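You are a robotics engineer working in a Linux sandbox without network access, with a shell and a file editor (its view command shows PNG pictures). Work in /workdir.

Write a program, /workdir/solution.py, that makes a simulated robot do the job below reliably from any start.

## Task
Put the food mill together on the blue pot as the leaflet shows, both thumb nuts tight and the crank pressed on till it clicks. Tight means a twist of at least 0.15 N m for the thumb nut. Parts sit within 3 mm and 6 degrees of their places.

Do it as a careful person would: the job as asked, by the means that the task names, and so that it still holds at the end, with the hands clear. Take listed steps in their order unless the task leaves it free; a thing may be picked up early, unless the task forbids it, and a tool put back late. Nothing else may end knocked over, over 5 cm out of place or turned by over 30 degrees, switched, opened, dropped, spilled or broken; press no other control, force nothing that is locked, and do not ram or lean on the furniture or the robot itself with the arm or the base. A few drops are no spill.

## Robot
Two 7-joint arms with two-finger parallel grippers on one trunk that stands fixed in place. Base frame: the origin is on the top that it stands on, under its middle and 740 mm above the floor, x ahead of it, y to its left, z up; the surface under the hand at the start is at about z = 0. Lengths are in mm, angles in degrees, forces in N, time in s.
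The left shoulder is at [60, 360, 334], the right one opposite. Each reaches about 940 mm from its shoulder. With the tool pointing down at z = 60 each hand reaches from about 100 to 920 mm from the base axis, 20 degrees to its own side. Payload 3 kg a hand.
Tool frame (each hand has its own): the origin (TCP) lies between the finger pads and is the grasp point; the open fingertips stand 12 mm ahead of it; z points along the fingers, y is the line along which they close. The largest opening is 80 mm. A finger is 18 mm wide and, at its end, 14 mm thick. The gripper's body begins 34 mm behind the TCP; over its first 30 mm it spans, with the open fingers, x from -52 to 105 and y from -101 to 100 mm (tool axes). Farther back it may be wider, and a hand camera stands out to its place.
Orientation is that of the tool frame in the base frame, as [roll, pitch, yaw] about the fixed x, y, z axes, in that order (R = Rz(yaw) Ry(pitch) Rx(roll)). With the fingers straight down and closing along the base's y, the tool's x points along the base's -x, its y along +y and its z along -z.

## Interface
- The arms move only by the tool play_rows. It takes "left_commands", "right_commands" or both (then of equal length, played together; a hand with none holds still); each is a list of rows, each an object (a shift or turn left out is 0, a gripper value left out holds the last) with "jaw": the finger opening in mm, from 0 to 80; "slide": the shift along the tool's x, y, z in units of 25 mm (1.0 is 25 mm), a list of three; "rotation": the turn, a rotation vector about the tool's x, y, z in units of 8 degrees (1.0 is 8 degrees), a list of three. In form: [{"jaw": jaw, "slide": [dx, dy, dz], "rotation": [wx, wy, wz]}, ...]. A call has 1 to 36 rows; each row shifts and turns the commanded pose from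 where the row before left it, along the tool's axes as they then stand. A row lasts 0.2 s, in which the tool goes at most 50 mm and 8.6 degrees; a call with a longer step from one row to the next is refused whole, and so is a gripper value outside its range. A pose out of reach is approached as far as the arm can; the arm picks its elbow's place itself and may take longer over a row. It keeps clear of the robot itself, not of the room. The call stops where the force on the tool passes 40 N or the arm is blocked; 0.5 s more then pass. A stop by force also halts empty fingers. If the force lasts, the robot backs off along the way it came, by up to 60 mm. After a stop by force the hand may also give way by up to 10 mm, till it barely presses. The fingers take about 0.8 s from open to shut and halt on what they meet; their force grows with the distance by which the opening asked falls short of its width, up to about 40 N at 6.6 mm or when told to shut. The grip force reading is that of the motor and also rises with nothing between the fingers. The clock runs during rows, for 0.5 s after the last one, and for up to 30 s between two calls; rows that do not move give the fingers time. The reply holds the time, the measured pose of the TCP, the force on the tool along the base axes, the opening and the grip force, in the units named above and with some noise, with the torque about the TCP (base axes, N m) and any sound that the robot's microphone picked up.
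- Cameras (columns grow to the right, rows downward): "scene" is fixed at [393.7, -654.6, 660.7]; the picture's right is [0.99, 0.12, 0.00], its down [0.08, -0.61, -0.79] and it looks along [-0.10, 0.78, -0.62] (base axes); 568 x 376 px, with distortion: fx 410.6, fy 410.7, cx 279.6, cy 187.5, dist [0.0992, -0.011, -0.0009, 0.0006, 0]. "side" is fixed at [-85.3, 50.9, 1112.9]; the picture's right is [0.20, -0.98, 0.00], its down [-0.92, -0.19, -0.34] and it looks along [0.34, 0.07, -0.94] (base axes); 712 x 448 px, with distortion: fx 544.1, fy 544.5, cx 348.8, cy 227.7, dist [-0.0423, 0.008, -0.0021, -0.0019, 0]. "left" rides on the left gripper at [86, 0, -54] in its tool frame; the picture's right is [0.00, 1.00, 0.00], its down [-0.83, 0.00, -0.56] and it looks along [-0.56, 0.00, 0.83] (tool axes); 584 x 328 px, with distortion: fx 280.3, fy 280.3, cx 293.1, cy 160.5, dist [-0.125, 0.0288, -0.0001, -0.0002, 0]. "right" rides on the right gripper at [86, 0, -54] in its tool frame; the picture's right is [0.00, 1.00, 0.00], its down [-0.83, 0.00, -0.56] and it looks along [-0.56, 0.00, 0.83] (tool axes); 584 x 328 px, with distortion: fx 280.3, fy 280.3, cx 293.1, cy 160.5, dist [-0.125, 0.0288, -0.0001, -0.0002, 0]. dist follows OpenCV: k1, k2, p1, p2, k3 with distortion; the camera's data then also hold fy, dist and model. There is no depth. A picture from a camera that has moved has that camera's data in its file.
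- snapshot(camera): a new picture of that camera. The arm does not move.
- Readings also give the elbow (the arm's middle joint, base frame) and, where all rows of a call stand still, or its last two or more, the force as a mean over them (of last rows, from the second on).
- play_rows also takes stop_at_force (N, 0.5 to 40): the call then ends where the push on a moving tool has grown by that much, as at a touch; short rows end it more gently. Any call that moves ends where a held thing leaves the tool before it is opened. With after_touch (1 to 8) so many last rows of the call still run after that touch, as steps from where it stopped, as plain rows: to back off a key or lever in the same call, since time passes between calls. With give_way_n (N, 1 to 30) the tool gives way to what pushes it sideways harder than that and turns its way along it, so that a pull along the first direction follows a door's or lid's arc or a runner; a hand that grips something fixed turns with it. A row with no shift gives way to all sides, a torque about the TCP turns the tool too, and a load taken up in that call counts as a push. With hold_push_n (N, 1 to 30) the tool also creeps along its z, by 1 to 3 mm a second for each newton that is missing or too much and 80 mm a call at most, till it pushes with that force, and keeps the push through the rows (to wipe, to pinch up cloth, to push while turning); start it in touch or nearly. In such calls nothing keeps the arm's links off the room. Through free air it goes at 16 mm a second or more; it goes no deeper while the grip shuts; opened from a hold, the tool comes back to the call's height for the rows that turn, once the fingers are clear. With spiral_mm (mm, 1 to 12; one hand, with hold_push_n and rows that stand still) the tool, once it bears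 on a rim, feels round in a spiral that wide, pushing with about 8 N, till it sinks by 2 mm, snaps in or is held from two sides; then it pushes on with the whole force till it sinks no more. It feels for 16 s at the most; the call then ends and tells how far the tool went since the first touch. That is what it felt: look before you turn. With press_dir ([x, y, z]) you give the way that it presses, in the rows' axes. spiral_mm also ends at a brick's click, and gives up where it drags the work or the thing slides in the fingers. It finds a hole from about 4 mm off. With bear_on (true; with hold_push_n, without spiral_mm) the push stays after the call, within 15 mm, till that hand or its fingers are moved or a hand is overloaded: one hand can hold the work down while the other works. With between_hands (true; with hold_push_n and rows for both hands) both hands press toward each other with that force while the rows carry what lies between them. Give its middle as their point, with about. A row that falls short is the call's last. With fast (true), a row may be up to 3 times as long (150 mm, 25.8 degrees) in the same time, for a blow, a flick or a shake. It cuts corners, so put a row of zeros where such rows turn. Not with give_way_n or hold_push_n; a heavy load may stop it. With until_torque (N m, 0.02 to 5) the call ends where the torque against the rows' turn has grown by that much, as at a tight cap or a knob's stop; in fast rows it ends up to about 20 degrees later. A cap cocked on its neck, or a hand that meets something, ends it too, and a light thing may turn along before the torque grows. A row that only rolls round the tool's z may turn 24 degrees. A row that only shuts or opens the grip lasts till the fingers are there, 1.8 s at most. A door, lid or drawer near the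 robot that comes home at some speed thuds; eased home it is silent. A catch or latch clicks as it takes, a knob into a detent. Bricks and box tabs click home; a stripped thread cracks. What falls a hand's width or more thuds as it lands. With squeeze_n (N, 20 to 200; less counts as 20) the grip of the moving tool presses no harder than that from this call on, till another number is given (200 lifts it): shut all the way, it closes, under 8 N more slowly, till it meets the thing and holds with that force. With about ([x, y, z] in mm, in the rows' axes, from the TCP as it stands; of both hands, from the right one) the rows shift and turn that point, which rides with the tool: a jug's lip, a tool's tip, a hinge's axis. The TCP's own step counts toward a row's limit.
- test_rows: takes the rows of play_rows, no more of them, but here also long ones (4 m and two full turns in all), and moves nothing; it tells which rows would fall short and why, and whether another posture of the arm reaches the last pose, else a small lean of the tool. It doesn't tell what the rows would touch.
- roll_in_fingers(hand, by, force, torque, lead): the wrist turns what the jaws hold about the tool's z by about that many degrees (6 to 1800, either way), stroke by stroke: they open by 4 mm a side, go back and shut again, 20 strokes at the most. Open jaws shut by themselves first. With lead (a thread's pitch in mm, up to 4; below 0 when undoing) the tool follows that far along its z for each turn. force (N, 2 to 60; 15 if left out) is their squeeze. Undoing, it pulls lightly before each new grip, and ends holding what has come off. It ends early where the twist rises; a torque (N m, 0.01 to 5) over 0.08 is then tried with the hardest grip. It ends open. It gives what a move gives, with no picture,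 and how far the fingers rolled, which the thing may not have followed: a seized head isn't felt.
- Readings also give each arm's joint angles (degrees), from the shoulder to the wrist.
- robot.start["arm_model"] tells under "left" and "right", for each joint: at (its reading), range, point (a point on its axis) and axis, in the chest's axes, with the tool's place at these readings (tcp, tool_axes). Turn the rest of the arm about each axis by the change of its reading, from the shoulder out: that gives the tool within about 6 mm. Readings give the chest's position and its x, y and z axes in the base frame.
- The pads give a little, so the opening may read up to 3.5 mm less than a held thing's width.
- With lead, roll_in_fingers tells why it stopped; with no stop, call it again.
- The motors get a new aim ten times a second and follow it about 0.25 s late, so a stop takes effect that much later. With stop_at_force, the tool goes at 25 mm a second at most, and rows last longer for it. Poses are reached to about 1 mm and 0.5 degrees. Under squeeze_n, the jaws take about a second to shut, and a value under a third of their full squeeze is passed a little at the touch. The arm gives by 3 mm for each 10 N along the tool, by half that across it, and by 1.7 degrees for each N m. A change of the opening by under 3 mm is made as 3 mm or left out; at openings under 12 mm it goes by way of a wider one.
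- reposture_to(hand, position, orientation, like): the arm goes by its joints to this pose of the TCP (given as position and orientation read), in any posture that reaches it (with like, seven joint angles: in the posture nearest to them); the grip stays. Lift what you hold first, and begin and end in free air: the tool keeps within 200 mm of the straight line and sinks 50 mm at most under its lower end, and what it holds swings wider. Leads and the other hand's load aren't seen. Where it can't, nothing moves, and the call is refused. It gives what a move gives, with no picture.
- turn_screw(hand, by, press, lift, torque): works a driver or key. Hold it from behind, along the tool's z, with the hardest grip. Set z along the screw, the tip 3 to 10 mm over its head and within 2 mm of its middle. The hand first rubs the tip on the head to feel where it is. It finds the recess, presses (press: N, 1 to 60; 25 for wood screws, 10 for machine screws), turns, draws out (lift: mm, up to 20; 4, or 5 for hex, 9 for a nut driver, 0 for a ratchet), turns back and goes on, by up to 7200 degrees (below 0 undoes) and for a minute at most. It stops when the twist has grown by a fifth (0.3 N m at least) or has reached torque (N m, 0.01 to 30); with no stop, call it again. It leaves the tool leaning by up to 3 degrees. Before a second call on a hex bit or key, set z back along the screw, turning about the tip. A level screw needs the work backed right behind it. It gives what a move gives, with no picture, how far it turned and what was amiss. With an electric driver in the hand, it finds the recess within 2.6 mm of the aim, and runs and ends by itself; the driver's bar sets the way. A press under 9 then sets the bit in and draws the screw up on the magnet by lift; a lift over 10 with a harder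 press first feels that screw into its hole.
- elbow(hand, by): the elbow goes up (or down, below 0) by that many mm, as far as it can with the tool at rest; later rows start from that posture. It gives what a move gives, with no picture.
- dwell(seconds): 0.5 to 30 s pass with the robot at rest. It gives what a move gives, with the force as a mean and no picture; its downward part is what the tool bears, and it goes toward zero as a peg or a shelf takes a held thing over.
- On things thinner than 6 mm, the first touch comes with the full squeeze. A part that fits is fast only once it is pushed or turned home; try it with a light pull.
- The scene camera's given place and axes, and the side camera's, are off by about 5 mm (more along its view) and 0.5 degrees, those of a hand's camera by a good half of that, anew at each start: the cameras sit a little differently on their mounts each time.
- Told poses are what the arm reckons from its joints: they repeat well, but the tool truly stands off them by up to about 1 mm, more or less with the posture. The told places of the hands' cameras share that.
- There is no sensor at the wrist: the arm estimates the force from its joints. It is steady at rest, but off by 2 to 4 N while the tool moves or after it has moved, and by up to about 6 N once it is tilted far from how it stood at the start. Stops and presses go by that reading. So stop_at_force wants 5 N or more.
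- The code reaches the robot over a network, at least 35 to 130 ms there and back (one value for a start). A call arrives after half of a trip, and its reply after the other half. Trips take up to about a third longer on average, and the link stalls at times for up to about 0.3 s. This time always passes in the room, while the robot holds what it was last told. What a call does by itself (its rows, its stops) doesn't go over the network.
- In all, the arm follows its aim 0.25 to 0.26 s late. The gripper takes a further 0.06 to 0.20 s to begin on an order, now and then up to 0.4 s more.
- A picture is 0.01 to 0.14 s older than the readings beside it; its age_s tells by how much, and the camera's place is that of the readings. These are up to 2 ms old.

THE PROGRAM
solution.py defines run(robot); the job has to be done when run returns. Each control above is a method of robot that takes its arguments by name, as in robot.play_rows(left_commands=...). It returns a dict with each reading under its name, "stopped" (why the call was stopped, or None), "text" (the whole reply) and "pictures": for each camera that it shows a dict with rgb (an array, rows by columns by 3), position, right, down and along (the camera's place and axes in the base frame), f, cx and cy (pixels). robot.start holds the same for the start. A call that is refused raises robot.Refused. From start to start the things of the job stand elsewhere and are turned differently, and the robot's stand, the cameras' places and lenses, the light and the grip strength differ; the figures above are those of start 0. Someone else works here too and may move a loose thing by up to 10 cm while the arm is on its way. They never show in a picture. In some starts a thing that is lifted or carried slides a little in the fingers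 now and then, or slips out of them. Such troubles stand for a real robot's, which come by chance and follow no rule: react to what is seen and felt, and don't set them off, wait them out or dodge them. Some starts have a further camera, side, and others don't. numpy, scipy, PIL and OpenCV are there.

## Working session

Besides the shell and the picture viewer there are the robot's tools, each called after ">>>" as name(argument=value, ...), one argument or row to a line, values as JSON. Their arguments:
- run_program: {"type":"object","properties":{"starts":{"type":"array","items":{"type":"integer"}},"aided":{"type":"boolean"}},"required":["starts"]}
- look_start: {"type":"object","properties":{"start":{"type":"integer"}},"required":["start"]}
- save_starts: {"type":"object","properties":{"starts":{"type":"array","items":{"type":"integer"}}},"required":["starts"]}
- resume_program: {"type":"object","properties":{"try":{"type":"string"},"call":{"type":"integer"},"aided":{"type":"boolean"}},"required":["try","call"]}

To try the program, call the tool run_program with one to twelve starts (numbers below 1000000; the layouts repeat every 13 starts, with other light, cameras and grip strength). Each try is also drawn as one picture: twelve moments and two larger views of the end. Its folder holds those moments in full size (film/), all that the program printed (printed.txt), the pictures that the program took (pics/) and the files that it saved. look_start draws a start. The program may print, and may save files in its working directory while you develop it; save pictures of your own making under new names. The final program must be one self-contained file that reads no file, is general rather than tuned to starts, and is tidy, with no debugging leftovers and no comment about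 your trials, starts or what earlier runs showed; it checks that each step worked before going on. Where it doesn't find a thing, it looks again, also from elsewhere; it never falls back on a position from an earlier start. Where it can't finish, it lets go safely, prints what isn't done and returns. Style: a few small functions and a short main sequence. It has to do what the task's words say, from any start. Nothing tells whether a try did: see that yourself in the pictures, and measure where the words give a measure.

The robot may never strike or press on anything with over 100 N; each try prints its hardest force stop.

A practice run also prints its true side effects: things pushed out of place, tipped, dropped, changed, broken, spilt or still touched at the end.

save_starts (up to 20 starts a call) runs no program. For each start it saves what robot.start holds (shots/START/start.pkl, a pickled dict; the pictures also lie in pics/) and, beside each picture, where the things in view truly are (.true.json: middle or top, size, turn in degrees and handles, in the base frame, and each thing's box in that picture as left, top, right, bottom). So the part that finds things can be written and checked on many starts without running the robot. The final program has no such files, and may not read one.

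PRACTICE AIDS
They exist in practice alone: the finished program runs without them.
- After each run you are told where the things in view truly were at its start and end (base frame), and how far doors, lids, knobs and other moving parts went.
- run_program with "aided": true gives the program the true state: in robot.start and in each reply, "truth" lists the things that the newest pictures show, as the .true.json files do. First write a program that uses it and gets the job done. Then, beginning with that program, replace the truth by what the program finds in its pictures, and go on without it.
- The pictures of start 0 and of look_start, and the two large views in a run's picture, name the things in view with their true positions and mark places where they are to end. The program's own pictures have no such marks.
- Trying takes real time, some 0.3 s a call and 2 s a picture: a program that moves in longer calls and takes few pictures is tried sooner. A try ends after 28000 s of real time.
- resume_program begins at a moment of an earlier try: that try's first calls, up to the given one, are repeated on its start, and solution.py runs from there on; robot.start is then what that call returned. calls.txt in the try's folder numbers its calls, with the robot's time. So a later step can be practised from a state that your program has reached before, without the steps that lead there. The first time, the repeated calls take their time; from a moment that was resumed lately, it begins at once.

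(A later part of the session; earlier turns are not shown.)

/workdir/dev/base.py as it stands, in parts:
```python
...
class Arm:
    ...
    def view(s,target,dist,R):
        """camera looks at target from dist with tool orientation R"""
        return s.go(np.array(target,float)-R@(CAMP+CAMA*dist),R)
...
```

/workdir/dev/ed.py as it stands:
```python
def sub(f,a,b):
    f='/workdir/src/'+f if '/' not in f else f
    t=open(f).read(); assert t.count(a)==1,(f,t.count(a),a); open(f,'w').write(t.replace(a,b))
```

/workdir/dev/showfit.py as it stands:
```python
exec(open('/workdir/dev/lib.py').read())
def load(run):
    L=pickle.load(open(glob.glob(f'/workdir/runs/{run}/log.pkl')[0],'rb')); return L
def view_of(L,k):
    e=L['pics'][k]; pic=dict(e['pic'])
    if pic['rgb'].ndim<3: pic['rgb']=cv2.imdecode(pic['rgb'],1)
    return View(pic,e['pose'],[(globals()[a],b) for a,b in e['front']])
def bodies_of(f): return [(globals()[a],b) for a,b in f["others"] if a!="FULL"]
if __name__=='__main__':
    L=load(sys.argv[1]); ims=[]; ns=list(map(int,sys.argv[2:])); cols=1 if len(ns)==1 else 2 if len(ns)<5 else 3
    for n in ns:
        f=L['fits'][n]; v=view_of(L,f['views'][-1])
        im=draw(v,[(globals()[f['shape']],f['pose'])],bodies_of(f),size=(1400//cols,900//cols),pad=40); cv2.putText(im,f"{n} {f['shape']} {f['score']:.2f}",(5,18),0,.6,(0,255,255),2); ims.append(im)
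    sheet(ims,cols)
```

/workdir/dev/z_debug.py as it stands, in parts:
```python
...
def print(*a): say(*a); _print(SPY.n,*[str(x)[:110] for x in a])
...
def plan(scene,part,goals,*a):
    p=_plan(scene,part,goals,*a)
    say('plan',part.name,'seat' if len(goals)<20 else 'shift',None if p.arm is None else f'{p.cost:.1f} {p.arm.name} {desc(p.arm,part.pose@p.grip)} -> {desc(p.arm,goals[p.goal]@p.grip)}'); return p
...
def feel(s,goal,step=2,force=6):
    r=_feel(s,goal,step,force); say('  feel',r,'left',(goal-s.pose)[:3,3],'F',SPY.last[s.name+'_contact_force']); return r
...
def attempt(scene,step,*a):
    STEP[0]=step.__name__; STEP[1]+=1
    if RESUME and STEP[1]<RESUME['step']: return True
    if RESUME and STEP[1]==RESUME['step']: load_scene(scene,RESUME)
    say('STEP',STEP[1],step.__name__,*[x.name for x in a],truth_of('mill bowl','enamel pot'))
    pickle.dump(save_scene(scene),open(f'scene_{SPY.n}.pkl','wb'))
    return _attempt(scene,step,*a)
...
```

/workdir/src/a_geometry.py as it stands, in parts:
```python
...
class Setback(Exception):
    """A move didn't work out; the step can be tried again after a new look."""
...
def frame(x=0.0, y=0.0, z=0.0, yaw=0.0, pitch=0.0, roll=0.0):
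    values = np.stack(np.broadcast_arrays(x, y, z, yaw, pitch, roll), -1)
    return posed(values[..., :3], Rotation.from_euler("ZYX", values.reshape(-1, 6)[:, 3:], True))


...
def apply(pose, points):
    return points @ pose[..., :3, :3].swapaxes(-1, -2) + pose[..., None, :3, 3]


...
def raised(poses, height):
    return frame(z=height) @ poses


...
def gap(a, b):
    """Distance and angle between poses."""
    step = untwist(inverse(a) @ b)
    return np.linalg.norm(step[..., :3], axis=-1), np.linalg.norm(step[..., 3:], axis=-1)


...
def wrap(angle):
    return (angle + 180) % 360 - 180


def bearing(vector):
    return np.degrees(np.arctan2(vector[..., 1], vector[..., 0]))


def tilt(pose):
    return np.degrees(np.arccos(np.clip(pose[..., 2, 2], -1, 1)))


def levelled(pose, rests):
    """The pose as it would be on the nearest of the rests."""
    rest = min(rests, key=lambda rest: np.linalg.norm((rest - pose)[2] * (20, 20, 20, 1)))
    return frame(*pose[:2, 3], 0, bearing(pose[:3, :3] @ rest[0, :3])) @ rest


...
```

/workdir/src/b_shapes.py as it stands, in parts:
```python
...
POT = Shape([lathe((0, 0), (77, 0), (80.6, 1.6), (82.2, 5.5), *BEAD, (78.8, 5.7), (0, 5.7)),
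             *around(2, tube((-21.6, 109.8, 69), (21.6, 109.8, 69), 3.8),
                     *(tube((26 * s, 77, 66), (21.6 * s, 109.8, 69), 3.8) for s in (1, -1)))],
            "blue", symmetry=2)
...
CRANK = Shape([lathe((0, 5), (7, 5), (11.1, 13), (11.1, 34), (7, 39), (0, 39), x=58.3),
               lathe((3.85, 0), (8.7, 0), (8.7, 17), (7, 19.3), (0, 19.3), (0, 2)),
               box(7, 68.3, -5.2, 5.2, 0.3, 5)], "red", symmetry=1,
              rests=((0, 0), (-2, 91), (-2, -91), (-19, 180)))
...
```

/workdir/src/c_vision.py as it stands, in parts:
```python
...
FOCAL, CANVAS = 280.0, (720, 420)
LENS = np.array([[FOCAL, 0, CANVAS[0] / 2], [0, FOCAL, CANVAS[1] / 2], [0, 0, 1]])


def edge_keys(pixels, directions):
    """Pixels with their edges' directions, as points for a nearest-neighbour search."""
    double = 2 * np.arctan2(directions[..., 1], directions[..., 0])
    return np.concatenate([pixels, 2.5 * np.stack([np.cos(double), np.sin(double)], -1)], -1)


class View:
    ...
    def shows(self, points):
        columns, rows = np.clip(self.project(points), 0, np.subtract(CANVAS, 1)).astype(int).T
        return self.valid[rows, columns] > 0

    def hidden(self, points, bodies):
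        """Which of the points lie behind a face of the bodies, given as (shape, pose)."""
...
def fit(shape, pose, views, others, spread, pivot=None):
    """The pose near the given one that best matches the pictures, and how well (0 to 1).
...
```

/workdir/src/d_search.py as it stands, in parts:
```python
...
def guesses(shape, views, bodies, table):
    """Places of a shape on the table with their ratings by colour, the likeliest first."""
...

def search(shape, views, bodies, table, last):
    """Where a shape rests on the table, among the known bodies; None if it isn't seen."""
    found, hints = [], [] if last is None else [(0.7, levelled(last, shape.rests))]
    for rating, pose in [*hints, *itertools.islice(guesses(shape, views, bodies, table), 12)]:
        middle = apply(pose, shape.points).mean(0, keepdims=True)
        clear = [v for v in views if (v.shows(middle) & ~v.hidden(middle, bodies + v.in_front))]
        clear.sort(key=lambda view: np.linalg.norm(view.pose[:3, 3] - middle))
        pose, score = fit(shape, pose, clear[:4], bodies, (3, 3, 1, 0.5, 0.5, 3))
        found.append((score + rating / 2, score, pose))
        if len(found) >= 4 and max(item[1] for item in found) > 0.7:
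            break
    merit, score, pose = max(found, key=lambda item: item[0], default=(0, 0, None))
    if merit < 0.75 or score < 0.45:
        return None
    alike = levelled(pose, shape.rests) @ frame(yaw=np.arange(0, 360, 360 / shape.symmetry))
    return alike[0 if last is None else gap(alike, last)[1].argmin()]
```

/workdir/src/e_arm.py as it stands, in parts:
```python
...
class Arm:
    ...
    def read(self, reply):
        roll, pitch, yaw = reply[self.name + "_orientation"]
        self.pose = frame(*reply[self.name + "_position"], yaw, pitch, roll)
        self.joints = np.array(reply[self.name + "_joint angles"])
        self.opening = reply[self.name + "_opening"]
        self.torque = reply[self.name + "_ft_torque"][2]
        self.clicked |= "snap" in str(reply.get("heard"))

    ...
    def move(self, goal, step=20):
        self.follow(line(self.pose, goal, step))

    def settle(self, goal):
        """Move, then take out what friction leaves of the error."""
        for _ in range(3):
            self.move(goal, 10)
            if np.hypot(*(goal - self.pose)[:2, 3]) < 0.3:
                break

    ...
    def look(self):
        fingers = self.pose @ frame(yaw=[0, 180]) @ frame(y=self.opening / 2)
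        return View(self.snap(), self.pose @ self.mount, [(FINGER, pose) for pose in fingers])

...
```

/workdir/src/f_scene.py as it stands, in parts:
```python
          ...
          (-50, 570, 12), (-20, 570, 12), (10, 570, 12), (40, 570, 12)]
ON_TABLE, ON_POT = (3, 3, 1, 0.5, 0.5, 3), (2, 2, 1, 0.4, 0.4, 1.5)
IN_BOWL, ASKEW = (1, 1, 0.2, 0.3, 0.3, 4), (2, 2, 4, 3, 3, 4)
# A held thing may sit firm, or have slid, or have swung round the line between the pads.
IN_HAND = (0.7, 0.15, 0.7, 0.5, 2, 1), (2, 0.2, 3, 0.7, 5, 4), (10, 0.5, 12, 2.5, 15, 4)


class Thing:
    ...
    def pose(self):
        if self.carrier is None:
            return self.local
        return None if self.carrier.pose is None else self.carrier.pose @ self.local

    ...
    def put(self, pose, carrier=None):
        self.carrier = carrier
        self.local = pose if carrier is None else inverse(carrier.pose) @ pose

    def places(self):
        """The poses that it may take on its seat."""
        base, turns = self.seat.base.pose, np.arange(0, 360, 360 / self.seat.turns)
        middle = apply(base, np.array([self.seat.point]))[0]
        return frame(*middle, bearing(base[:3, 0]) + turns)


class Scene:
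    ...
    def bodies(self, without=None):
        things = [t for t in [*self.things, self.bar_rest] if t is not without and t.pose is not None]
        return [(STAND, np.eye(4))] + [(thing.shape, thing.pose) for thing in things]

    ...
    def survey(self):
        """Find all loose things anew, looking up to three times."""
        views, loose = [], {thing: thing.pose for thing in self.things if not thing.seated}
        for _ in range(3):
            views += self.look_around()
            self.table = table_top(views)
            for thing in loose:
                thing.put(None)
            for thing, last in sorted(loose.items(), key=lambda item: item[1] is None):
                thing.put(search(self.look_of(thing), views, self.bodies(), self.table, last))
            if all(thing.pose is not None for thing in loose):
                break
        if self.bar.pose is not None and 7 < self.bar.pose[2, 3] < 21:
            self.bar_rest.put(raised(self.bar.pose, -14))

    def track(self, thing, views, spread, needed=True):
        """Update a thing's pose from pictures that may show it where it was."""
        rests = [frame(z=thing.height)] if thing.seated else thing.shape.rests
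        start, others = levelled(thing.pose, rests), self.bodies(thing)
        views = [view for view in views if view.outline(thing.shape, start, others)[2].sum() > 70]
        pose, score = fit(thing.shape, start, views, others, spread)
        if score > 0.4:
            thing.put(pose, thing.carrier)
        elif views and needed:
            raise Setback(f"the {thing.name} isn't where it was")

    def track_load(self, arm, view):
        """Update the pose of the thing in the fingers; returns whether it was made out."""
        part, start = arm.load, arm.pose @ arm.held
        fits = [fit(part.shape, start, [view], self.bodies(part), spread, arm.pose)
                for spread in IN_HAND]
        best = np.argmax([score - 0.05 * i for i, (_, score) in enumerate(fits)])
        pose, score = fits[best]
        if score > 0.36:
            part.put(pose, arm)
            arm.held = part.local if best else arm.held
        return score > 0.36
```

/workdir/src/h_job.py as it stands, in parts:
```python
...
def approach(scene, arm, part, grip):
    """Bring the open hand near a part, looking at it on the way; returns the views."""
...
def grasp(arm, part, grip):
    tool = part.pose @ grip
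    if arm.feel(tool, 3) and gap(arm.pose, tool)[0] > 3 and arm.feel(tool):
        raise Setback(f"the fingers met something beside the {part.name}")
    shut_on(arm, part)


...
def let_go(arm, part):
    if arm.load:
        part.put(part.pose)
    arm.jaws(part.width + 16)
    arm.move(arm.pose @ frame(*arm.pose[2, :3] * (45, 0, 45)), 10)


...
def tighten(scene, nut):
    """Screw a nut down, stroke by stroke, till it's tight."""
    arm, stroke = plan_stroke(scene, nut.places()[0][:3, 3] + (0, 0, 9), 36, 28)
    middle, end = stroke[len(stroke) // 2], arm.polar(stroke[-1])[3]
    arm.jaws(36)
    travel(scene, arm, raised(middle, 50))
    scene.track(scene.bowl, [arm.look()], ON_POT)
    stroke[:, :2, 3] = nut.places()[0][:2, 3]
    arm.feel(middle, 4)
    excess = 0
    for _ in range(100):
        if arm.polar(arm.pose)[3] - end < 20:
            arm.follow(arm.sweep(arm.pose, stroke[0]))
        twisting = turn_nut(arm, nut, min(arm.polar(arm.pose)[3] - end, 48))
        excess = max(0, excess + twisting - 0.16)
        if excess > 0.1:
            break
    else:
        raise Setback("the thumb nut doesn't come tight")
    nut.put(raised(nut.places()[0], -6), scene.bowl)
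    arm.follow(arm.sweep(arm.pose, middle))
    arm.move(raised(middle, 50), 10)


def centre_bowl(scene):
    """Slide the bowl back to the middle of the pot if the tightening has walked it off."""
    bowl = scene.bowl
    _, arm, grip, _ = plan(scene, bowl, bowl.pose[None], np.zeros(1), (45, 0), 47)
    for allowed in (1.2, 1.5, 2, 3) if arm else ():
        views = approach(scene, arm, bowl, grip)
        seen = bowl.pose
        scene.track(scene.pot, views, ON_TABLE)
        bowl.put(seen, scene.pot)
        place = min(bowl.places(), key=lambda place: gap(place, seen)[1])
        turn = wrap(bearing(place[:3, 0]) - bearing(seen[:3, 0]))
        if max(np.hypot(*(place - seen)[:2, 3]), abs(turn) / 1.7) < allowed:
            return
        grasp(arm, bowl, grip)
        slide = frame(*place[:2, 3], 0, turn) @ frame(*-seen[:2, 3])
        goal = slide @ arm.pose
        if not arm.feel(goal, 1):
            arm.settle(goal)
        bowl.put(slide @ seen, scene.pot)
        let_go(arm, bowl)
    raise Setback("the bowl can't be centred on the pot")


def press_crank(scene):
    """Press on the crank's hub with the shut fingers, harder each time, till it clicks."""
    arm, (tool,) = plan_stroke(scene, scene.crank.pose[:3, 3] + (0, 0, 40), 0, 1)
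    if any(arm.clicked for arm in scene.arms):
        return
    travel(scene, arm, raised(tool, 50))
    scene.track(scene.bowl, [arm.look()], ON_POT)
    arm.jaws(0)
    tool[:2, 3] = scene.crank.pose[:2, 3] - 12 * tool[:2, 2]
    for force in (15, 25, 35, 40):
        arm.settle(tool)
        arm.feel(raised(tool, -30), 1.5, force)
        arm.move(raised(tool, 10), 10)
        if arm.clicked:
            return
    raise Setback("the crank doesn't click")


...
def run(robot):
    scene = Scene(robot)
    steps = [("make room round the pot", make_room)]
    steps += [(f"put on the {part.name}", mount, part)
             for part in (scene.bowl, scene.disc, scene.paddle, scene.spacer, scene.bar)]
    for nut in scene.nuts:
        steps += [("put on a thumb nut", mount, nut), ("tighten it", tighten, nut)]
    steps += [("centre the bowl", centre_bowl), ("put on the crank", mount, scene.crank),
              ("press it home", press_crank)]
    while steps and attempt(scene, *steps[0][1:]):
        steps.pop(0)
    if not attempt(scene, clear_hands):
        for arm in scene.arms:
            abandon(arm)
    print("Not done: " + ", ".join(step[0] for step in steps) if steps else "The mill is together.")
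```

```bash
cd /workdir && grep -E "plan crank s[a-z]* [0-9]|shut|stop|heard|search CRANK|CRANK |Setback|TAKEN|HIGH" runs/041_start37/log.txt | cut -c1-140 | head -48; for s in 35 36 27; do echo; grep -B7 "Setback.*slipped" runs/041_start$s/log.txt | grep -E "plan|TAKEN|HIGH|stop|shut" | cut -c1-120; done
```

```text
[55 82s]   search CRANK [ 282.4 -273.4    9.6] yaw 175 tilt 91
[55 82s] plan crank shift 29.3 right (r208 z19 s-130 l-31) -> (r508 z31 s-63 l60)
[60 124s]     fit#2 CRANK 0.70 d [ 0.2 -1.5 -0.2] [-0.5 -0.   0.8] at [ 282.6 -274.9    9.4] tilt 91.5
[64 127s]     fit#3 CRANK 0.67 d [ 0.9 -0.5 -0.5] [ 0.6 -0.7  1.3] at [ 283.5 -275.5    9.1] tilt 90.4
[64 127s]     fit#4 CRANK 0.68 d [-0.4  0.4 -0.4] [ 0.4 -0.4 -0.7] at [ 283.1 -275.1    9.2] tilt 90.6
[66 132s]   shut 20.4
[67 133s] TAKEN [58.3  7.5 31.3] 20.4 37.2
[69 141s]   stop: play_rows stopped in row 14 (right hand): the held thing left the tool; the commanded pose is now th
[69 141s]   heard thud
[69 141s] Setback the crank slipped out of the fingers
[116 206s]   search CRANK [ 413.9 -222.4    9.6] yaw 113 tilt 91
[116 206s] plan crank shift 21.8 left (r619 z21 s-96 l8) -> (r716 z21 s-39 l8)
[121 247s]     fit#5 CRANK 0.34 d [ 2.3  0.7 -0.1] [0.1 0.1 2.5] at [ 416.1 -221.7    9.5] tilt 90.9
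[121 247s] Setback the crank isn't where it was
[168 313s]   search CRANK None
[210 396s]   search CRANK [ 413.9 -222.1    9.6] yaw 113 tilt 91
[210 396s] plan crank shift 26.8 left (r619 z21 s85 l-8) -> (r801 z21 s47 l-8)
[215 436s]     fit#6 CRANK 0.39 d [ 2.8 -2.7 -0.4] [-0.  -0.1 -0.3] at [ 416.6 -224.8    9.2] tilt 91.0
[215 436s] Setback the crank isn't where it was
[262 504s]   search CRANK [ 415.7 -221.6    9.6] yaw 115 tilt 91
[262 504s] plan crank shift 27.3 left (r621 z18 s-95 l16) -> (r717 z18 s-41 l16)
[267 544s]     fit#7 CRANK 0.40 d [2.8 2.1 2.1] [0.2 0.4 2.1] at [ 418.5 -219.6   11.7] tilt 90.7
[271 548s]     fit#8 CRANK 0.31 d [1.  2.5 0.2] [0.1 0.5 2.8] at [ 419.5 -217.1    9.9] tilt 90.6
[271 548s] Setback the crank isn't where it was
[318 618s]   search CRANK None
[360 702s]   search CRANK [ 415.6 -221.9    9.6] yaw 114 tilt 91
[360 702s] plan crank shift 27.8 right (r355 z21 s174 l8) -> (r566 z21 s-13 l8)
[365 742s]     fit#9 CRANK 0.34 d [-2.7 -4.8  0.3] [-0.1  0.1 -3.7] at [ 412.9 -226.7    9.9] tilt 90.9
[365 742s] Setback the crank isn't where it was
[412 813s]   search CRANK [ 416.1 -221.4    9.6] yaw 116 tilt 91
[412 813s] plan crank shift 32.1 left (r621 z19 s-95 l38) -> (r830 z19 s-183 l38)
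[417 853s]     fit#10 CRANK 0.52 d [-0.3  2.3  0.9] [-0.   0.1  5. ] at [ 415.8 -219.1   10.6] tilt 90.9
[421 857s]     fit#11 CRANK 0.57 d [-0.7  0.7  0.3] [ 0.6 -1.   1.4] at [ 415.1 -218.4    9.9] tilt 92.2
[421 857s]     fit#12 CRANK 0.49 d [ 0.1 -0.4  2.3] [ 0.8 -0.9  0.1] at [ 415.2 -218.8   11.9] tilt 92.2
[423 861s]   shut 20.1
[424 863s] TAKEN [58.3 -7.6 32.8] 20.1 36.9
[427 870s] HIGH 20.1 37.4
[428 870s] plan crank shift 21.1 left (r626 z154 s-86 l40) -> (r773 z38 s40 l-42)
[439 903s] plan crank shift 9.5 left (r735 z18 s-55 l0) -> (r735 z18 s-55 l0)
[444 918s]     fit#19 CRANK 0.24 d [-3.2 -2.   0.2] [ 0.  -0.  -8.3] at [ 576.8 -161.9    0.2] tilt 0.0
[444 918s] Setback the crank isn't where it was
[491 984s]   search CRANK [ 579.7 -154.4    9.6] yaw -99 tilt 91
[491 984s] plan crank shift 22.3 right (r561 z19 s155 l-31) -> (r506 z31 s66 l60)
[496 1024s]     fit#20 CRANK 0.73 d [-2.6 -0.  -0.2] [ 0.1 -0.1 -0.4] at [ 577.1 -154.4    9.5] tilt 90.9
[500 1028s]     fit#21 CRANK 0.70 d [-0.  -0.2 -0.3] [-0.2 -0.8  1. ] at [ 577.1 -154.6    9.4] tilt 90.2
[500 1028s]     fit#22 CRANK 0.72 d [-0.3  0.2 -0.4] [-0.1 -0.6 -0.4] at [ 576.8 -154.4    9.3] tilt 90.4
[502 1033s]   shut 20.4
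[503 1034s] TAKEN [58.3 -7.5 31.3] 20.4 36.8

[107 223s] TAKEN [ 0.  0. 18.] 16.9 47.6
[108 224s] HIGH 16.9 46.8
[109 224s] plan crank shift 13.4 left (r646 z163 s-17 l0) -> (r645 z18 s27 l0)
[110 227s]   stop: play_rows stopped in row 4 (left hand): the held thing left the tool; the commanded pose is now the 
[338 711s]   shut 17.2
[339 713s] TAKEN [ 0.  0. 18.] 17.2 46.9
[340 714s]   stop: play_rows stopped in row 3 (right hand): the held thing left the tool; the commanded pose is now the

[208 440s] TAKEN [ 0.  0. 18.] 17.1 44.8
[209 442s] HIGH 17.1 44.5
[210 442s] plan crank shift 9.5 left (r471 z162 s22 l-0) -> (r487 z17 s-16 l0)
[211 444s]   stop: play_rows stopped in row 5 (left hand): the held thing left the tool; the commanded pose is now the 

[212 448s] HIGH 17.5 0.1
[213 448s] plan crank shift 7.1 right (r582 z163 s-26 l0) -> (r582 z18 s18 l0)
[214 450s]   stop: play_rows stopped in row 1 (right hand): the held thing left the tool; the commanded pose is now the
[296 623s] HIGH 21.3 30.9
[297 623s] plan crank shift 7.5 left (r700 z171 s-38 l0) -> (r753 z28 s-123 l-1)
[298 627s]   stop: play_rows stopped in row 10 (left hand): the held thing left the tool; the commanded pose is now the
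[435 932s] plan crank shift 9.9 right (r566 z27 s73 l0) -> (r565 z27 s73 l0)
[444 954s]   shut 21.3
[445 956s]   stop: play_rows stopped in row 5 (right hand): the held thing left the tool; the commanded pose is now the
```

```bash
cd /workdir && python dev/showfit.py 041_start37 5 6 8 9 11 19 && python - <<'EOF'
import pickle
L=pickle.load(open('runs/041_start37/log.pkl','rb')); last=None
for p in L['pics']:
    t=[{k:v for k,v in x.items() if k not in('box','name')} for x in p['truth'] if x['name']=='mill crank']
    if t and str(t[0]['centre'])!=last and p['call']<520: print(p['call'],t); last=str(t[0]['centre'])
EOF
```

```text
34 [{'centre': [253.0, -252.0, 10.0], 'size': [78.0, 22.0, 39.0], 'yaw': 175.0, 'tilt': 91, 'foot_top_z': [-3.0, 23.0]}]
95 [{'centre': [387.0, -201.0, 12.0], 'size': [78.0, 22.0, 39.0], 'yaw': 124.0, 'tilt': 127, 'foot_top_z': [-16.0, 40.0]}]
428 [{'centre': [363.0, -216.0, 147.0], 'size': [78.0, 22.0, 39.0], 'yaw': 127.0, 'tilt': 128, 'foot_top_z': [120.0, 174.0]}]
432 [{'centre': [578.0, -188.0, 69.0], 'size': [78.0, 22.0, 39.0], 'yaw': -100.0, 'tilt': 45, 'foot_top_z': [47.0, 92.0]}]
444 [{'centre': [593.0, -187.0, 10.0], 'size': [78.0, 22.0, 39.0], 'yaw': -99.0, 'tilt': 91, 'foot_top_z': [-3.0, 23.0]}]
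505 [{'centre': [615.0, -190.0, 148.0], 'size': [78.0, 22.0, 39.0], 'yaw': -99.0, 'tilt': 91, 'foot_top_z': [136.0, 161.0]}]
507 [{'centre': [550.0, -159.0, 71.0], 'size': [78.0, 22.0, 39.0], 'yaw': -180.0, 'tilt': 1, 'foot_top_z': [51.0, 91.0]}]
519 [{'centre': [550.0, -160.0, 20.0], 'size': [78.0, 22.0, 39.0], 'yaw': 180.0, 'tilt': 0, 'foot_top_z': [0.0, 39.0]}]
```

View /workdir/v/m.png

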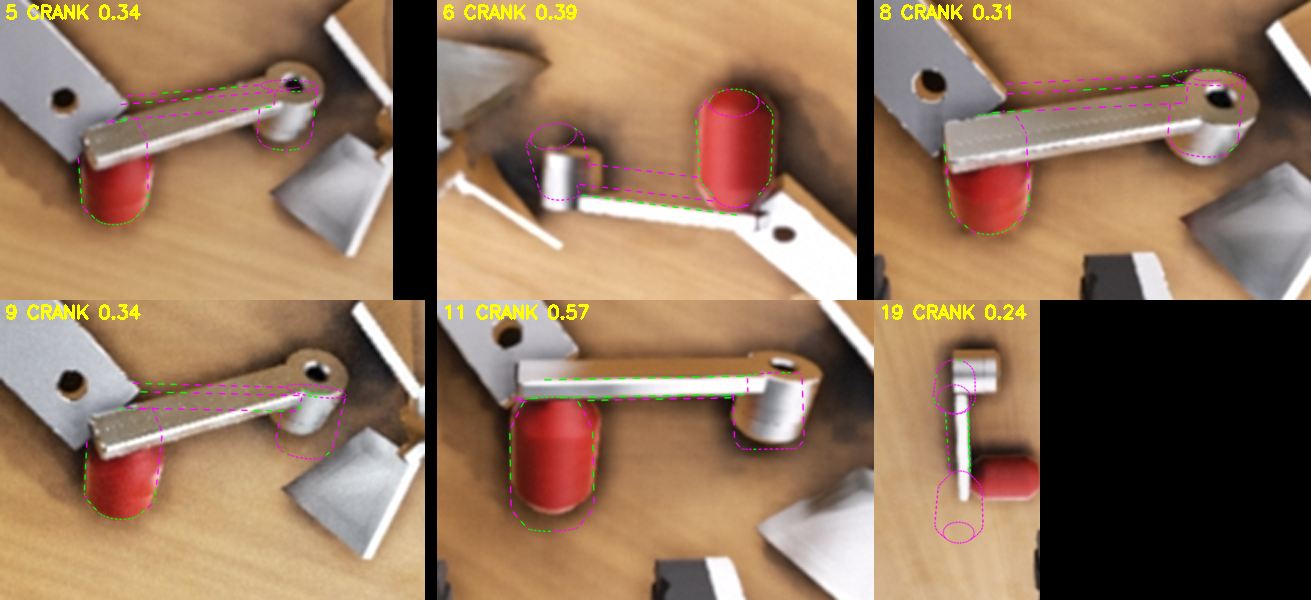

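```bash
cd /workdir && cat > dev/t32.py <<'EOF'
exec(open('/workdir/dev/showfit.py').read().split("if __name__")[0])
import time
L=load('041_start37'); idx=[k for k,p in enumerate(L['pics']) if p['front'] and p['front'][0][0]=='OPEN_JAWS']
f=L['fits'][5]; bodies=bodies_of(f)
for g in range(16,16*7,16):
    ks=idx[g:g+16]; views=[view_of(L,k) for k in ks]; pose=f['prior']
    middle=apply(pose,CRANK.points).mean(0,keepdims=True)
    clear = [v for v in views if (v.shows(middle) & ~v.hidden(middle, bodies + v.in_front))]
    clear.sort(key=lambda view: np.linalg.norm(view.pose[:3, 3] - middle))
    p,s=fit(CRANK,pose,clear[:4],bodies,(3,3,1,.5,.5,3)); out=[f'{s:.2f}']; t=time.time()
    for i in range(3):
        p,s=fit(CRANK,p,clear[:4],bodies,(4,4,4,15,15,8),frame(*apply(p,CRANK.points).mean(0))); out.append(f'| {s:.2f} tilt {tilt(p):.0f} c {apply(p,np.array([[30.35,0,19.5]]))[0].round()}')
    print(L['pics'][ks[-1]]['call'],len(clear),*out,f'{time.time()-t:.0f}s')
EOF
export OMP_NUM_THREADS=1 OPENBLAS_NUM_THREADS=1; timeout 550 python -u dev/t32.py; grep -h "^\[55 .*search" runs/040_start3[4-8]/log.txt | head -3; cat dev/t8.py
```

```text
116 7 0.54 | 0.62 tilt 125 c [ 388. -200.    8.] | 0.63 tilt 127 c [ 388. -200.    9.] | 0.63 tilt 127 c [ 388. -200.    9.] 5s
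168 8 0.50 | 0.54 tilt 102 c [ 385. -202.    7.] | 0.60 tilt 129 c [ 388. -200.   12.] | 0.62 tilt 129 c [ 388. -200.   12.] 5s
210 7 0.53 | 0.66 tilt 128 c [ 388. -200.   10.] | 0.68 tilt 129 c [ 388. -200.   10.] | 0.68 tilt 129 c [ 388. -200.   11.] 5s
262 8 0.53 | 0.62 tilt 123 c [ 387. -201.   10.] | 0.63 tilt 128 c [ 387. -201.   12.] | 0.63 tilt 128 c [ 387. -200.   12.] 5s
318 8 0.49 | 0.62 tilt 126 c [ 387. -200.   10.] | 0.64 tilt 130 c [ 388. -200.   11.] | 0.64 tilt 130 c [ 388. -200.   11.] 5s
360 7 0.51 | 0.61 tilt 128 c [ 388. -200.   10.] | 0.63 tilt 131 c [ 388. -200.   12.] | 0.63 tilt 131 c [ 388. -200.   12.] 5s
[55 79s]   search LEAFLET [ 670.3 -206.9    0.7] yaw -102 tilt 0
[55 79s]   search POT [ 356.7 -197.4    1.6] yaw -1 tilt 0
[55 79s]   search BOWL [361.1 115.1  -1. ] yaw 172 tilt 0
exec(open('/workdir/dev/bundle.py').read())
cams=pickle.load(open('v/cams.pkl','rb'))
ORDER=[('leaflet',LEAFLET),('enamel pot',POT),('mill bowl',BOWL),('sieve disc',DISC),('cross bar',BAR),('mill crank',CRANK),('mill paddle',PADDLE),('thumb nut',NUT),('thumb nut',NUT),('spacer sleeve',SPACER)]
for s in map(int,sys.argv[1:]):
    d=survey_data(s); views=[]; t0=time.time()
    for arm in ('left','right'):
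        es=[e for e in d['log'] if e['arm']==arm and e['tag']=='survey']
        views+=[View(e['pic'],e['tool']@cams[s,arm],[(OPEN_JAWS,e['tool'])]) for e in es]
    table=table_top(views); bodies=[(STAND,np.eye(4))]; out=[]
    for name,sh in ORDER:
        t1=time.time(); q=search(sh,views,bodies,table,None)
        if q is None: out.append(name+' NONE'); continue
        bodies.append((sh,q))
        if sh is BAR: bodies.append((BAR_REST,raised(q,-q[2,3])))
        T=min([truth_pose(t) for t in d['truth'] if t['name']==name],key=lambda T:gap(T,q)[0]); dy=(bearing(q[:3,0])-bearing(T[:3,0])+180/sh.symmetry)%(360/sh.symmetry)-180/sh.symmetry
        out.append(f'{name.split()[-1]} {gap(T,q)[0]:.1f}/{dy:.0f} ({time.time()-t1:.0f}s)')
    print(s,' | '.join(out),round(time.time()-t0),flush=True)
```

```bash
cd /workdir && cat > /tmp/e4.py <<'EOF'
exec(open('/workdir/dev/ed.py').read())
t=open('/workdir/src/d_search.py').read()
a=t.index('def search(')
t=t[:a]+'''def best_views(shape, pose, views, bodies):
    """The nearest views that show the middle of a shape."""
    middle = apply(pose, shape.points).mean(0, keepdims=True)
    clear = [v for v in views if v.shows(middle) & ~v.hidden(middle, bodies + v.in_front)]
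    return sorted(clear, key=lambda view: np.linalg.norm(view.pose[:3, 3] - middle))[:4]


def search(shape, views, bodies, table, last):
    """Where a shape lies, on the table or propped on a known body; None if it isn't seen."""
    found, hints = [], [] if last is None else [(0.7, levelled(last, shape.rests))]
    for rating, pose in [*hints, *itertools.islice(guesses(shape, views, bodies, table), 12)]:
        pose, score = fit(shape, pose, best_views(shape, pose, views, bodies), bodies, ON_TABLE)
        found.append((rating, score, levelled(pose, shape.rests)))
        if len(found) >= 4 and max(item[1] for item in found) > 0.7:
            break
    if not found:
        return None
    rating, score, pose = max(found, key=lambda item: item[0] / 2 + item[1])
    free, views = pose, best_views(shape, pose, views, bodies)
    for _ in range(3 * (score < 0.62)):
        middle = frame(*apply(free, shape.points).mean(0))
        free, free_score = fit(shape, free, views, bodies, (4, 4, 4, 15, 15, 8), middle)
        if free_score > score + 0.07:
            pose, score = free, free_score - 0.07
    if rating / 2 + score < 0.75 or score < 0.45:
        return None
    alike = pose @ frame(yaw=np.arange(0, 360, 360 / shape.symmetry))
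    return alike[0 if last is None else gap(alike, last)[1].argmin()]
'''
open('/workdir/src/d_search.py','w').write(t)
sub('f_scene.py','''ON_TABLE, ON_POT = (3, 3, 1, 0.5, 0.5, 3), (2, 2, 1, 0.4, 0.4, 1.5)
IN_BOWL, ASKEW = (1, 1, 0.2, 0.3, 0.3, 4), (2, 2, 4, 3, 3, 4)
# A held thing may sit firm, or have slid, or have swung round the line between the pads.
IN_HAND = (0.7, 0.15, 0.7, 0.5, 2, 1), (2, 0.2, 3, 0.7, 5, 4), (10, 0.5, 12, 2.5, 15, 4)
''','')
sub('c_vision.py','''LENS = np.array([[FOCAL, 0, CANVAS[0] / 2], [0, FOCAL, CANVAS[1] / 2], [0, 0, 1]])
''','''LENS = np.array([[FOCAL, 0, CANVAS[0] / 2], [0, FOCAL, CANVAS[1] / 2], [0, 0, 1]])

# How far a thing may be off its expected pose: three shifts and three turns.
ON_TABLE, ON_POT = (3, 3, 1, 0.5, 0.5, 3), (2, 2, 1, 0.4, 0.4, 1.5)
IN_BOWL, ASKEW = (1, 1, 0.2, 0.3, 0.3, 4), (2, 2, 4, 3, 3, 4)
# A held thing may sit firm, or have slid, or have swung round the line between the pads.
IN_HAND = (0.7, 0.15, 0.7, 0.5, 2, 1), (2, 0.2, 3, 0.7, 5, 4), (10, 0.5, 12, 2.5, 15, 4)
''')
sub('f_scene.py','''        start, others = levelled(thing.pose, rests), self.bodies(thing)
''','''        start, others = levelled(thing.pose, rests), self.bodies(thing)
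        if np.greater(gap(start, thing.pose), 5).any():
            start, spread = thing.pose, ASKEW
''')
sub('f_scene.py','''        if self.bar.pose is not None and 7''','''        if self.bowl.seated and self.pot.pose is not None:
            self.track_bowl_and_pot(best_views(POT, self.pot.pose, views, []), 8)
        if self.bar.pose is not None and 7''')
sub('f_scene.py','''    def track_load(''','''    def track_bowl_and_pot(self, views, turn):
        """Update both poses, the pot's by about so many degrees at most."""
        self.track(self.bowl, views, ON_TABLE, False)
        seen = self.bowl.pose
        self.track(self.pot, views, (*ON_TABLE[:5], turn), False)
        self.bowl.put(seen, self.pot)

    def track_load(''')
EOF
python /tmp/e4.py; grep -n "bar_rest" src/*.py
```

```text
src/f_scene.py:56:        self.bar_rest = Thing("bar rest", BAR_REST)
src/f_scene.py:77:        things = [t for t in [*self.things, self.bar_rest] if t is not without and t.pose is not None]
src/f_scene.py:126:            self.bar_rest.put(raised(self.bar.pose, -14))
```

```bash
cd /workdir && cat > /tmp/e5.py <<'EOF'
exec(open('/workdir/dev/ed.py').read())
t=open('/workdir/src/h_job.py').read()
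a=t.index('def centre_bowl'); b=t.index('def press_crank')
t=t[:a]+'''def centring(bowl):
    """The slide that brings the bowl to its place on the pot, and its size in mm."""
    place = min(bowl.places(), key=lambda place: gap(place, bowl.pose)[1])
    turn = wrap(bearing(place[:3, 0]) - bearing(bowl.pose[:3, 0]))
    slide = frame(*place[:2, 3], 0, turn) @ frame(*-bowl.pose[:2, 3])
    return slide, max(np.hypot(*(place - bowl.pose)[:2, 3]), abs(turn) / 1.7)


def centre_bowl(scene, allowed):
    """Slide the bowl back to its place on the pot if the work has walked it off."""
    bowl = scene.bowl
    if centring(bowl)[1] < allowed:
        return
    _, arm, grip, _ = plan(scene, bowl, bowl.pose[None], np.zeros(1), (45, 0), 47)
    for enough in (1.2, 1.3, 1.4, 1.6, 2, 2.5) if arm else ():
        scene.track_bowl_and_pot(approach(scene, arm, bowl, grip), 0.2)
        slide, size = centring(bowl)
        if size < enough:
            return
        grasp(arm, bowl, grip)
        goal = slide @ arm.pose
        if not arm.feel(goal, 1):
            arm.settle(goal)
        bowl.put(slide @ bowl.pose, scene.pot)
        let_go(arm, bowl)
    raise Setback("the bowl can't be centred on the pot")


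'''+t[b:]
open('/workdir/src/h_job.py','w').write(t)
sub('h_job.py','''    arm.move(raised(middle, 50), 10)
''','''    arm.move(raised(middle, 50), 10)
    scene.track(scene.bowl, [arm.look()], ON_POT, False)
''')
sub('h_job.py','''    steps += [("centre the bowl", centre_bowl), ("put on the crank", mount, scene.crank),
              ("press it home", press_crank)]''','''    steps += [("centre the bowl", centre_bowl, 0), ("put on the crank", mount, scene.crank),
              ("press it home", press_crank), ("check that the bowl is centred", centre_bowl, 2)]''')
sub('h_job.py','''        if arm.clicked:
            return
    raise Setback("the crank''','''        if arm.clicked:
            return scene.track(scene.bowl, [arm.look()], ON_POT, False)
    raise Setback("the crank''')
sub('f_scene.py','''        if self.bar.pose is not None and 7 < self.bar.pose[2, 3] < 21:
''','''        if self.bar.pose is not None and tilt(self.bar.pose) < 1 and 7 < self.bar.pose[2, 3] < 21:
''')
sub('/workdir/dev/z_debug.py',"*[x.name for x in a]","*[getattr(x,'name',x) for x in a]")
EOF
python /tmp/e5.py; awk '/STEP 1 /,/STEP 2 /' runs/040_start34/log.txt | grep -v search | cut -c1-150; grep -B6 "Setback: the sieve disc isn't" runs/040_start34/log.txt | cut -c1-150; grep -B12 "fell short" runs/040_start29/log.txt | cut -c1-220; cat runs/040_start29/printed.txt | cut -c1-400
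```

```text
[0 0s] STEP 1 make_room []
[34 52s]     fit#0 OPEN_JAWS* 0.71 d [1.7 0.  0.3] [ 0.2  0.1 -0.1] at [1.7 0.  0.3] tilt 0.2
[55 79s]     fit#1 OPEN_JAWS* 0.69 d [-2.2 -2.4  1.9] [ 0.  -0.   0.2] at [-2.2 -2.4  1.9] tilt 0.0
[55 79s] plan sieve disc shift 19.7 left (r669 z25 s79 l37) -> (r566 z23 s45 l37)
[60 120s]     fit#2 DISC 0.87 d [-0.4 -0.1 -0.3] [-0.2  0.1  0. ] at [ 194.7 -295.    -0.3] tilt 0.2
[64 123s]     fit#3 DISC 0.88 d [0.2 0.3 0.2] [-0.5 -0.1  0.9] at [ 194.9 -294.6    0.2] tilt 0.5
[64 123s]     fit#4 DISC 0.88 d [-0.1 -0.1  0.1] [-0.5 -0.2  0.4] at [ 194.8 -294.7    0.1] tilt 0.6
[65 126s]   stop: play_rows stopped in row 9 (left hand): the force on the tool changed by as much as was asked; the c
[65 126s]   feel True left [ -8.6  -0.1 -10.9] F [-0.8, 0.4, -0.5]
[66 127s]   stop: play_rows stopped in row 5 (left hand): the force on the tool changed by as much as was asked; the c
[66 127s]   feel True left [-5.4  0.1 -7.5] F [-1.1, -0.1, 1.0]
[66 127s] Setback: the fingers met something beside the sieve disc
[114 198s] plan sieve disc shift 22.6 left (r668 z26 s-41 l-15) -> (r610 z23 s-34 l-15)
[119 239s]     fit#5 DISC 0.78 d [-0.9 -0.6  0.7] [-0.2  0.2  0.3] at [ 194.3 -295.2    0.7] tilt 0.3
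[123 242s]     fit#6 DISC 0.76 d [-0.1  0.2  0.3] [-0.1  0.2  0.4] at [ 194.3 -295.     0.3] tilt 0.2
[123 242s]     fit#7 DISC 0.77 d [-0.1 -0.2  0.2] [-0.2  0.3  0.8] at [ 194.2 -295.2    0.2] tilt 0.3
[124 246s]   feel False left [ 0.6 -0.4 -0.2] F [-0.2, 1.9, -0.3]
[125 247s]   shut 17.2
[130 259s]     fit#8 DISC* 0.62 d [-0.1  0.4 -0.1] [-0.1 -0.2  0. ] at [518.2 -40.3  50.3] tilt 0.1
[130 259s]     fit#9 DISC* 0.62 d [-0.2  0.4 -0.1] [-0.1 -0.2  0.3] at [518.2 -40.3  50.3] tilt 0.1
[130 259s]     fit#10 DISC* 0.63 d [-0.2  0.4 -0.1] [-0.1 -0.2  0.4] at [518.2 -40.3  50.3] tilt 0.1
[131 266s]   feel False left [-0.7 -0.2 -1.4] F [1.7, 0.2, 1.0]
[137 279s] plan thumb nut shift 10.6 left (r688 z19 s63 l7) -> (r565 z19 s78 l8)
[142 304s]     fit#11 NUT 0.63 d [-0.2 -0.1 -0. ] [ 0. -0.  0.] at [ 471.6 -190.8   -0. ] tilt 0.0
[146 308s]     fit#12 NUT 0.00 d [0. 0. 0.] [0. 0. 0.] at [ 471.6 -190.8    0. ] tilt 0.0
[146 308s]     fit#13 NUT 0.63 d [-0. -0. -0.] [ 0. -0.  0.] at [ 471.6 -190.8   -0. ] tilt 0.0
[147 311s]   feel False left [-0.5  0.1  0.9] F [1.7, 0.2, 0.7]
[148 312s]   shut 24.8
[152 319s]     fit#14 NUT* 0.68 d [ 0.2  0.1 -0.2] [ 0.8 -0.7 -0. ] at [580.6 139.6  50.2] tilt 0.9
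[152 319s]     fit#15 NUT* 0.69 d [ 0.2  0.1 -0.3] [ 0.8 -0.8 -0.2] at [580.6 139.6  50.2] tilt 1.1
[152 319s]     fit#16 NUT* 0.69 d [ 0.3  0.3 -0.4] [ 1.6 -0.9  0.1] at [580.7 139.8  50. ] tilt 1.7
[153 325s]   feel False left [-0.5  0.2 -0.6] F [0.1, 0.2, 0.6]
[159 338s] STEP 2 mount bowl [('bowl', 360.0, 116.0, 48.0, -8.0), (' pot', 357.0, -197.0, 45.0, -1.0)]
[180 379s]     fit#33 BOWL 0.71 d [ 0.9 -0.7 -0.1] [-0.3 -0.2  0.4] at [ 357.8 -199.4   60.1] tilt 0.4
[180 379s]     fit#34 BOWL 0.71 d [ 0.9 -0.8 -0.2] [-0.3 -0.2  0.4] at [ 357.8 -199.4   60.1] tilt 0.4
[180 379s] STEP 3 mount sieve disc [('bowl', 357.0, -198.0, 108.0, -1.0), (' pot', 357.0, -197.0, 45.0, -1.0)]
[185 392s] plan sieve disc seat 2.6 left (r610 z23 s26 l0) -> (r634 z86 s31 l0)
[190 416s]     fit#35 DISC 0.86 d [1.  0.4 0.5] [-0.1  0.  -0. ] at [521.7 -39.4   0.5] tilt 0.1
[192 418s]     fit#36 DISC 0.04 d [1.1 3.8 0.2] [0.  0.  0.2] at [522.8 -35.7   0.2] tilt 0.0
[192 418s] Setback: the sieve disc isn't where it was
[746 1515s]     fit#176 PADDLE 0.61 d [-0.6  0.  -0. ] [ 0.  -0.   0.6] at [623.9  80.   67. ] tilt 0.0
[749 1518s]     fit#177 BOWL 0.85 d [ 0.  -0.3 -0.2] [-0.2 -0.  -0. ] at [623.6  80.   59.8] tilt 0.2
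[749 1518s]     fit#178 CRANK 0.70 d [-1.6  1.2 -0.3] [-0.2 -1.1 -0.1] at [622.2  80.8 160.5] tilt 1.1
[749 1518s]     fit#179 CRANK 0.76 d [-1.1  1.3 -0.9] [-0.6 -1.5 -0.1] at [622.6  80.9 159.9] tilt 1.6
[749 1518s] STEP 13 press_crank [('bowl', 623.0, 81.0, 108.0, -9.0), (' pot', 622.0, 82.0, 45.0, 172.0)]
[758 1541s]     fit#180 BOWL 0.85 d [-0.2  1.1 -0.2] [0.3 0.2 0. ] at [623.4  81.1  59.8] tilt 0.4
[759 1543s]   shut 0.0
[763 1549s]   stop: play_rows stopped in row 13 (right hand): the force on the tool changed by as much as was asked; the
[763 1549s]   feel True left [ -1.4  -0.5 -21.8] F [-0.8, 0.8, 2.0]
[768 1556s]   stop: play_rows stopped in row 18 (right hand): the force on the tool changed by as much as was asked; the
[768 1556s]   feel True left [ -2.2  -0.5 -21.8] F [0.2, -0.5, 2.8]
[771 1563s]   heard snap
[771 1563s] Setback: the right arm fell short
771 Setback: the right arm fell short
819 The mill is together.
819 END real 2280 cpu 197
```

```bash
cd /workdir && awk '/STEP 9 /,/STEP 10 /' runs/040_start34/log.txt | grep -v "search" | awk '!/NUT\*/ || !seen[$1]++' | cut -c1-130 | head -60
```

```text
[600 1230s] STEP 9 mount thumb nut [('bowl', 356.0, -200.0, 108.0, -3.0), (' pot', 357.0, -198.0, 45.0, -1.0)]
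[605 1241s] plan thumb nut seat 3.3 right (r497 z15 s-25 l0) -> (r426 z164 s-23 l0)
[609 1253s]     fit#159 NUT 0.62 d [ 0.3 -0.8 -0.1] [0.  0.1 0.1] at [ 526.6 -532.8   -0.1] tilt 0.1
[611 1255s]     fit#160 NUT 0.64 d [ 0.   0.1 -0.3] [0.1 0.1 0.5] at [ 526.6 -532.7   -0.3] tilt 0.1
[611 1255s]     fit#161 NUT 0.66 d [ 0.1 -0.2 -0.5] [0.  0.2 0.2] at [ 526.7 -532.8   -0.5] tilt 0.2
[612 1258s]   feel False left [-0.5 -0.3 -0.6] F [0.1, 0.7, 0.5]
[613 1259s]   shut 25.1
[617 1265s]     fit#162 NUT* 0.61 d [0.3 0.1 0.1] [ 0.1  0.  -0.1] at [ 456.7 -200.5  195.9] tilt 0.3
[617 1265s]     fit#165 BOWL 0.86 d [-1.2 -0.9  0. ] [-0.3 -0.2 -0.2] at [ 356.5 -200.4   60. ] tilt 0.3
[618 1268s]   feel False left [-1.1  0.8 -0.1] F [0.4, 0.8, 1.5]
[619 1268s]     fit#166 NUT* 0.62 d [0.3 0.1 0. ] [ 0.2  0.2 -0.1] at [ 455.3 -203.3  162.4] tilt 0.3
[619 1268s]     fit#169 BOWL 0.87 d [ 0.2 -0.   0.1] [-0.5 -0.3 -0.2] at [ 356.7 -200.5   60.1] tilt 0.5
[622 1272s]   stop: play_rows stopped in row 6 (right hand): the force on the tool changed by as much as was asked; the 
[622 1272s]   feel True left [-0.5  0.5 -6. ] F [-0.9, -1.6, 1.9]
[623 1273s]   feel False left [ 0.5 -0.2  0.2] F [0.4, 0.2, 0.4]
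[624 1273s]     fit#170 NUT* 0.64 d [0.4 0.  0. ] [ 0.1  0.1 -0. ] at [ 453.9 -202.8  162.4] tilt 0.6
[624 1273s]     fit#173 BOWL 0.88 d [-0.3  0.2  0.1] [-0.5 -0.3 -0. ] at [ 356.4 -200.2   60.1] tilt 0.5
[626 1276s]   stop: play_rows stopped in row 6 (right hand): the force on the tool changed by as much as was asked; the 
[626 1276s]   feel True left [-0.8 -0.3 -6.6] F [0.1, -0.1, 0.6]
[627 1277s]   feel False left [ 0.6 -0.1  0.3] F [-0.4, -0.4, 0.8]
[628 1277s]     fit#174 NUT* 0.63 d [ 0.5  0.  -0.1] [ 0.1  0.1 -0. ] at [ 453.5 -202.4  162.2] tilt 0.2
[628 1277s]     fit#177 BOWL 0.88 d [0.3 0.1 0.1] [-0.4 -0.2 -0. ] at [ 356.7 -200.2   60.1] tilt 0.5
[630 1280s]   stop: play_rows stopped in row 5 (right hand): the force on the tool changed by as much as was asked; the 
[630 1280s]   feel True left [ 0.1  0.3 -6.4] F [-0.9, -0.9, 2.4]
[631 1281s]   feel False left [-0.  -0.4 -0.6] F [-0.9, 0.0, 0.1]
[632 1281s]     fit#178 NUT* 0.64 d [ 0.4 -0.   0. ] [ 0.   0.2 -0. ] at [ 454.2 -202.3  163.2] tilt 0.1
[632 1281s]     fit#181 BOWL 0.88 d [-0.3 -0.   0.1] [-0.4 -0.2 -0. ] at [ 356.4 -200.2   60.1] tilt 0.5
[634 1284s]   stop: play_rows stopped in row 4 (right hand): the force on the tool changed by as much as was asked; the 
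[634 1284s]   feel True left [-0.2 -0.2 -6.4] F [0.8, -0.7, 1.9]
[635 1285s]   feel False left [0.6 0.5 0.4] F [0.4, -0.7, 0.0]
[636 1285s]     fit#182 NUT* 0.63 d [ 0.5  0.  -0. ] [ 0.1  0.  -0. ] at [ 453.7 -203.   162. ] tilt 0.5
[636 1285s]     fit#185 BOWL 0.88 d [ 0.1 -0.4  0.2] [-0.5 -0.2  0. ] at [ 356.6 -200.6   60.2] tilt 0.5
[640 1290s]   stop: play_rows stopped in row 5 (right hand): the force on the tool changed by as much as was asked; the 
[640 1290s]   feel True left [ 0.6 -0.2 -6.5] F [0.2, 0.4, 1.8]
[641 1291s]   feel False left [0.2 0.  0.5] F [-0.4, 0.0, 1.0]
[642 1291s]     fit#186 NUT* 0.63 d [ 0.5  0.1 -0. ] [ 0.2  0.  -0.1] at [ 454.  -202.9  162. ] tilt 0.1
[642 1291s]     fit#189 BOWL 0.87 d [0.  0.3 0. ] [-0.6 -0.4 -0.2] at [ 356.6 -200.2   60. ] tilt 0.7
[644 1294s]   stop: play_rows stopped in row 6 (right hand): the force on the tool changed by as much as was asked; the 
[644 1294s]   feel True left [-0.9  0.3 -5.1] F [1.1, 1.1, 1.0]
[645 1295s]   feel False left [ 0.6 -0.1  0. ] F [-0.7, 0.5, 2.2]
[646 1295s]     fit#190 NUT* 0.63 d [ 0.5  0.  -0. ] [ 0.1 -0.  -0. ] at [ 453.3 -202.6  162.6] tilt 0.1
[646 1295s]     fit#193 BOWL 0.88 d [-0.   0.1  0.1] [-0.5 -0.2 -0. ] at [ 356.6 -200.2   60.1] tilt 0.6
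[648 1299s]   stop: play_rows stopped in row 6 (right hand): the force on the tool changed by as much as was asked; the 
[648 1299s]   feel True left [-0.4  0.  -6.6] F [0.5, -0.2, 2.1]
[649 1300s]   feel False left [ 0.4 -1.   0.3] F [-0.7, 0.8, 0.2]
[650 1300s]     fit#194 NUT* 0.63 d [ 0.6  0.1 -0. ] [ 0.2 -0.1 -0.1] at [ 453.8 -201.6  162.2] tilt 0.3
[650 1300s]     fit#197 BOWL 0.88 d [-0.  -0.1 -0. ] [-0.6 -0.4  0.1] at [ 356.6 -200.2   60. ] tilt 0.7
[653 1304s]   stop: play_rows stopped in row 5 (right hand): the force on the tool changed by as much as was asked; the 
[653 1304s]   feel True left [-0.4  0.5 -4.5] F [-1.0, 0.7, 1.2]
[654 1305s]   feel False left [-0.  -0.5  0.1] F [0.6, -0.5, 0.9]
[655 1305s]     fit#198 NUT* 0.63 d [ 0.6  0.1 -0. ] [ 0.1 -0.1 -0.1] at [ 453.9 -202.1  162.5] tilt 0.4
[655 1305s]     fit#201 BOWL 0.88 d [ 0.3 -0.1  0.1] [-0.5 -0.2  0.3] at [ 356.9 -200.3   60.1] tilt 0.5
[659 1309s]   stop: play_rows stopped in row 5 (right hand): the force on the tool changed by as much as was asked; the 
[659 1309s]   feel True left [ 0.4 -0.7 -6.5] F [-0.2, 0.9, 1.6]
[660 1310s]   feel False left [-0.3  0.3  0.6] F [0.3, 0.1, 1.0]
[661 1310s]     fit#202 NUT* 0.65 d [0.4 0.1 0.1] [ 0.1 -0.1 -0.1] at [ 454.5 -202.5  162.1] tilt 0.6
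[661 1310s]     fit#205 BOWL 0.87 d [-0.1  0.1 -0. ] [-0.6 -0.4 -0.1] at [ 356.8 -200.2   60. ] tilt 0.7
[663 1313s]   stop: play_rows stopped in row 4 (right hand): the force on the tool changed by as much as was asked; the 
[663 1313s]   feel True left [-0.1 -0.1 -6.3] F [0.1, 0.6, 1.3]
[664 1314s]   feel False left [ 0.4  0.5 -0.1] F [-0.2, 0.4, 0.5]
```

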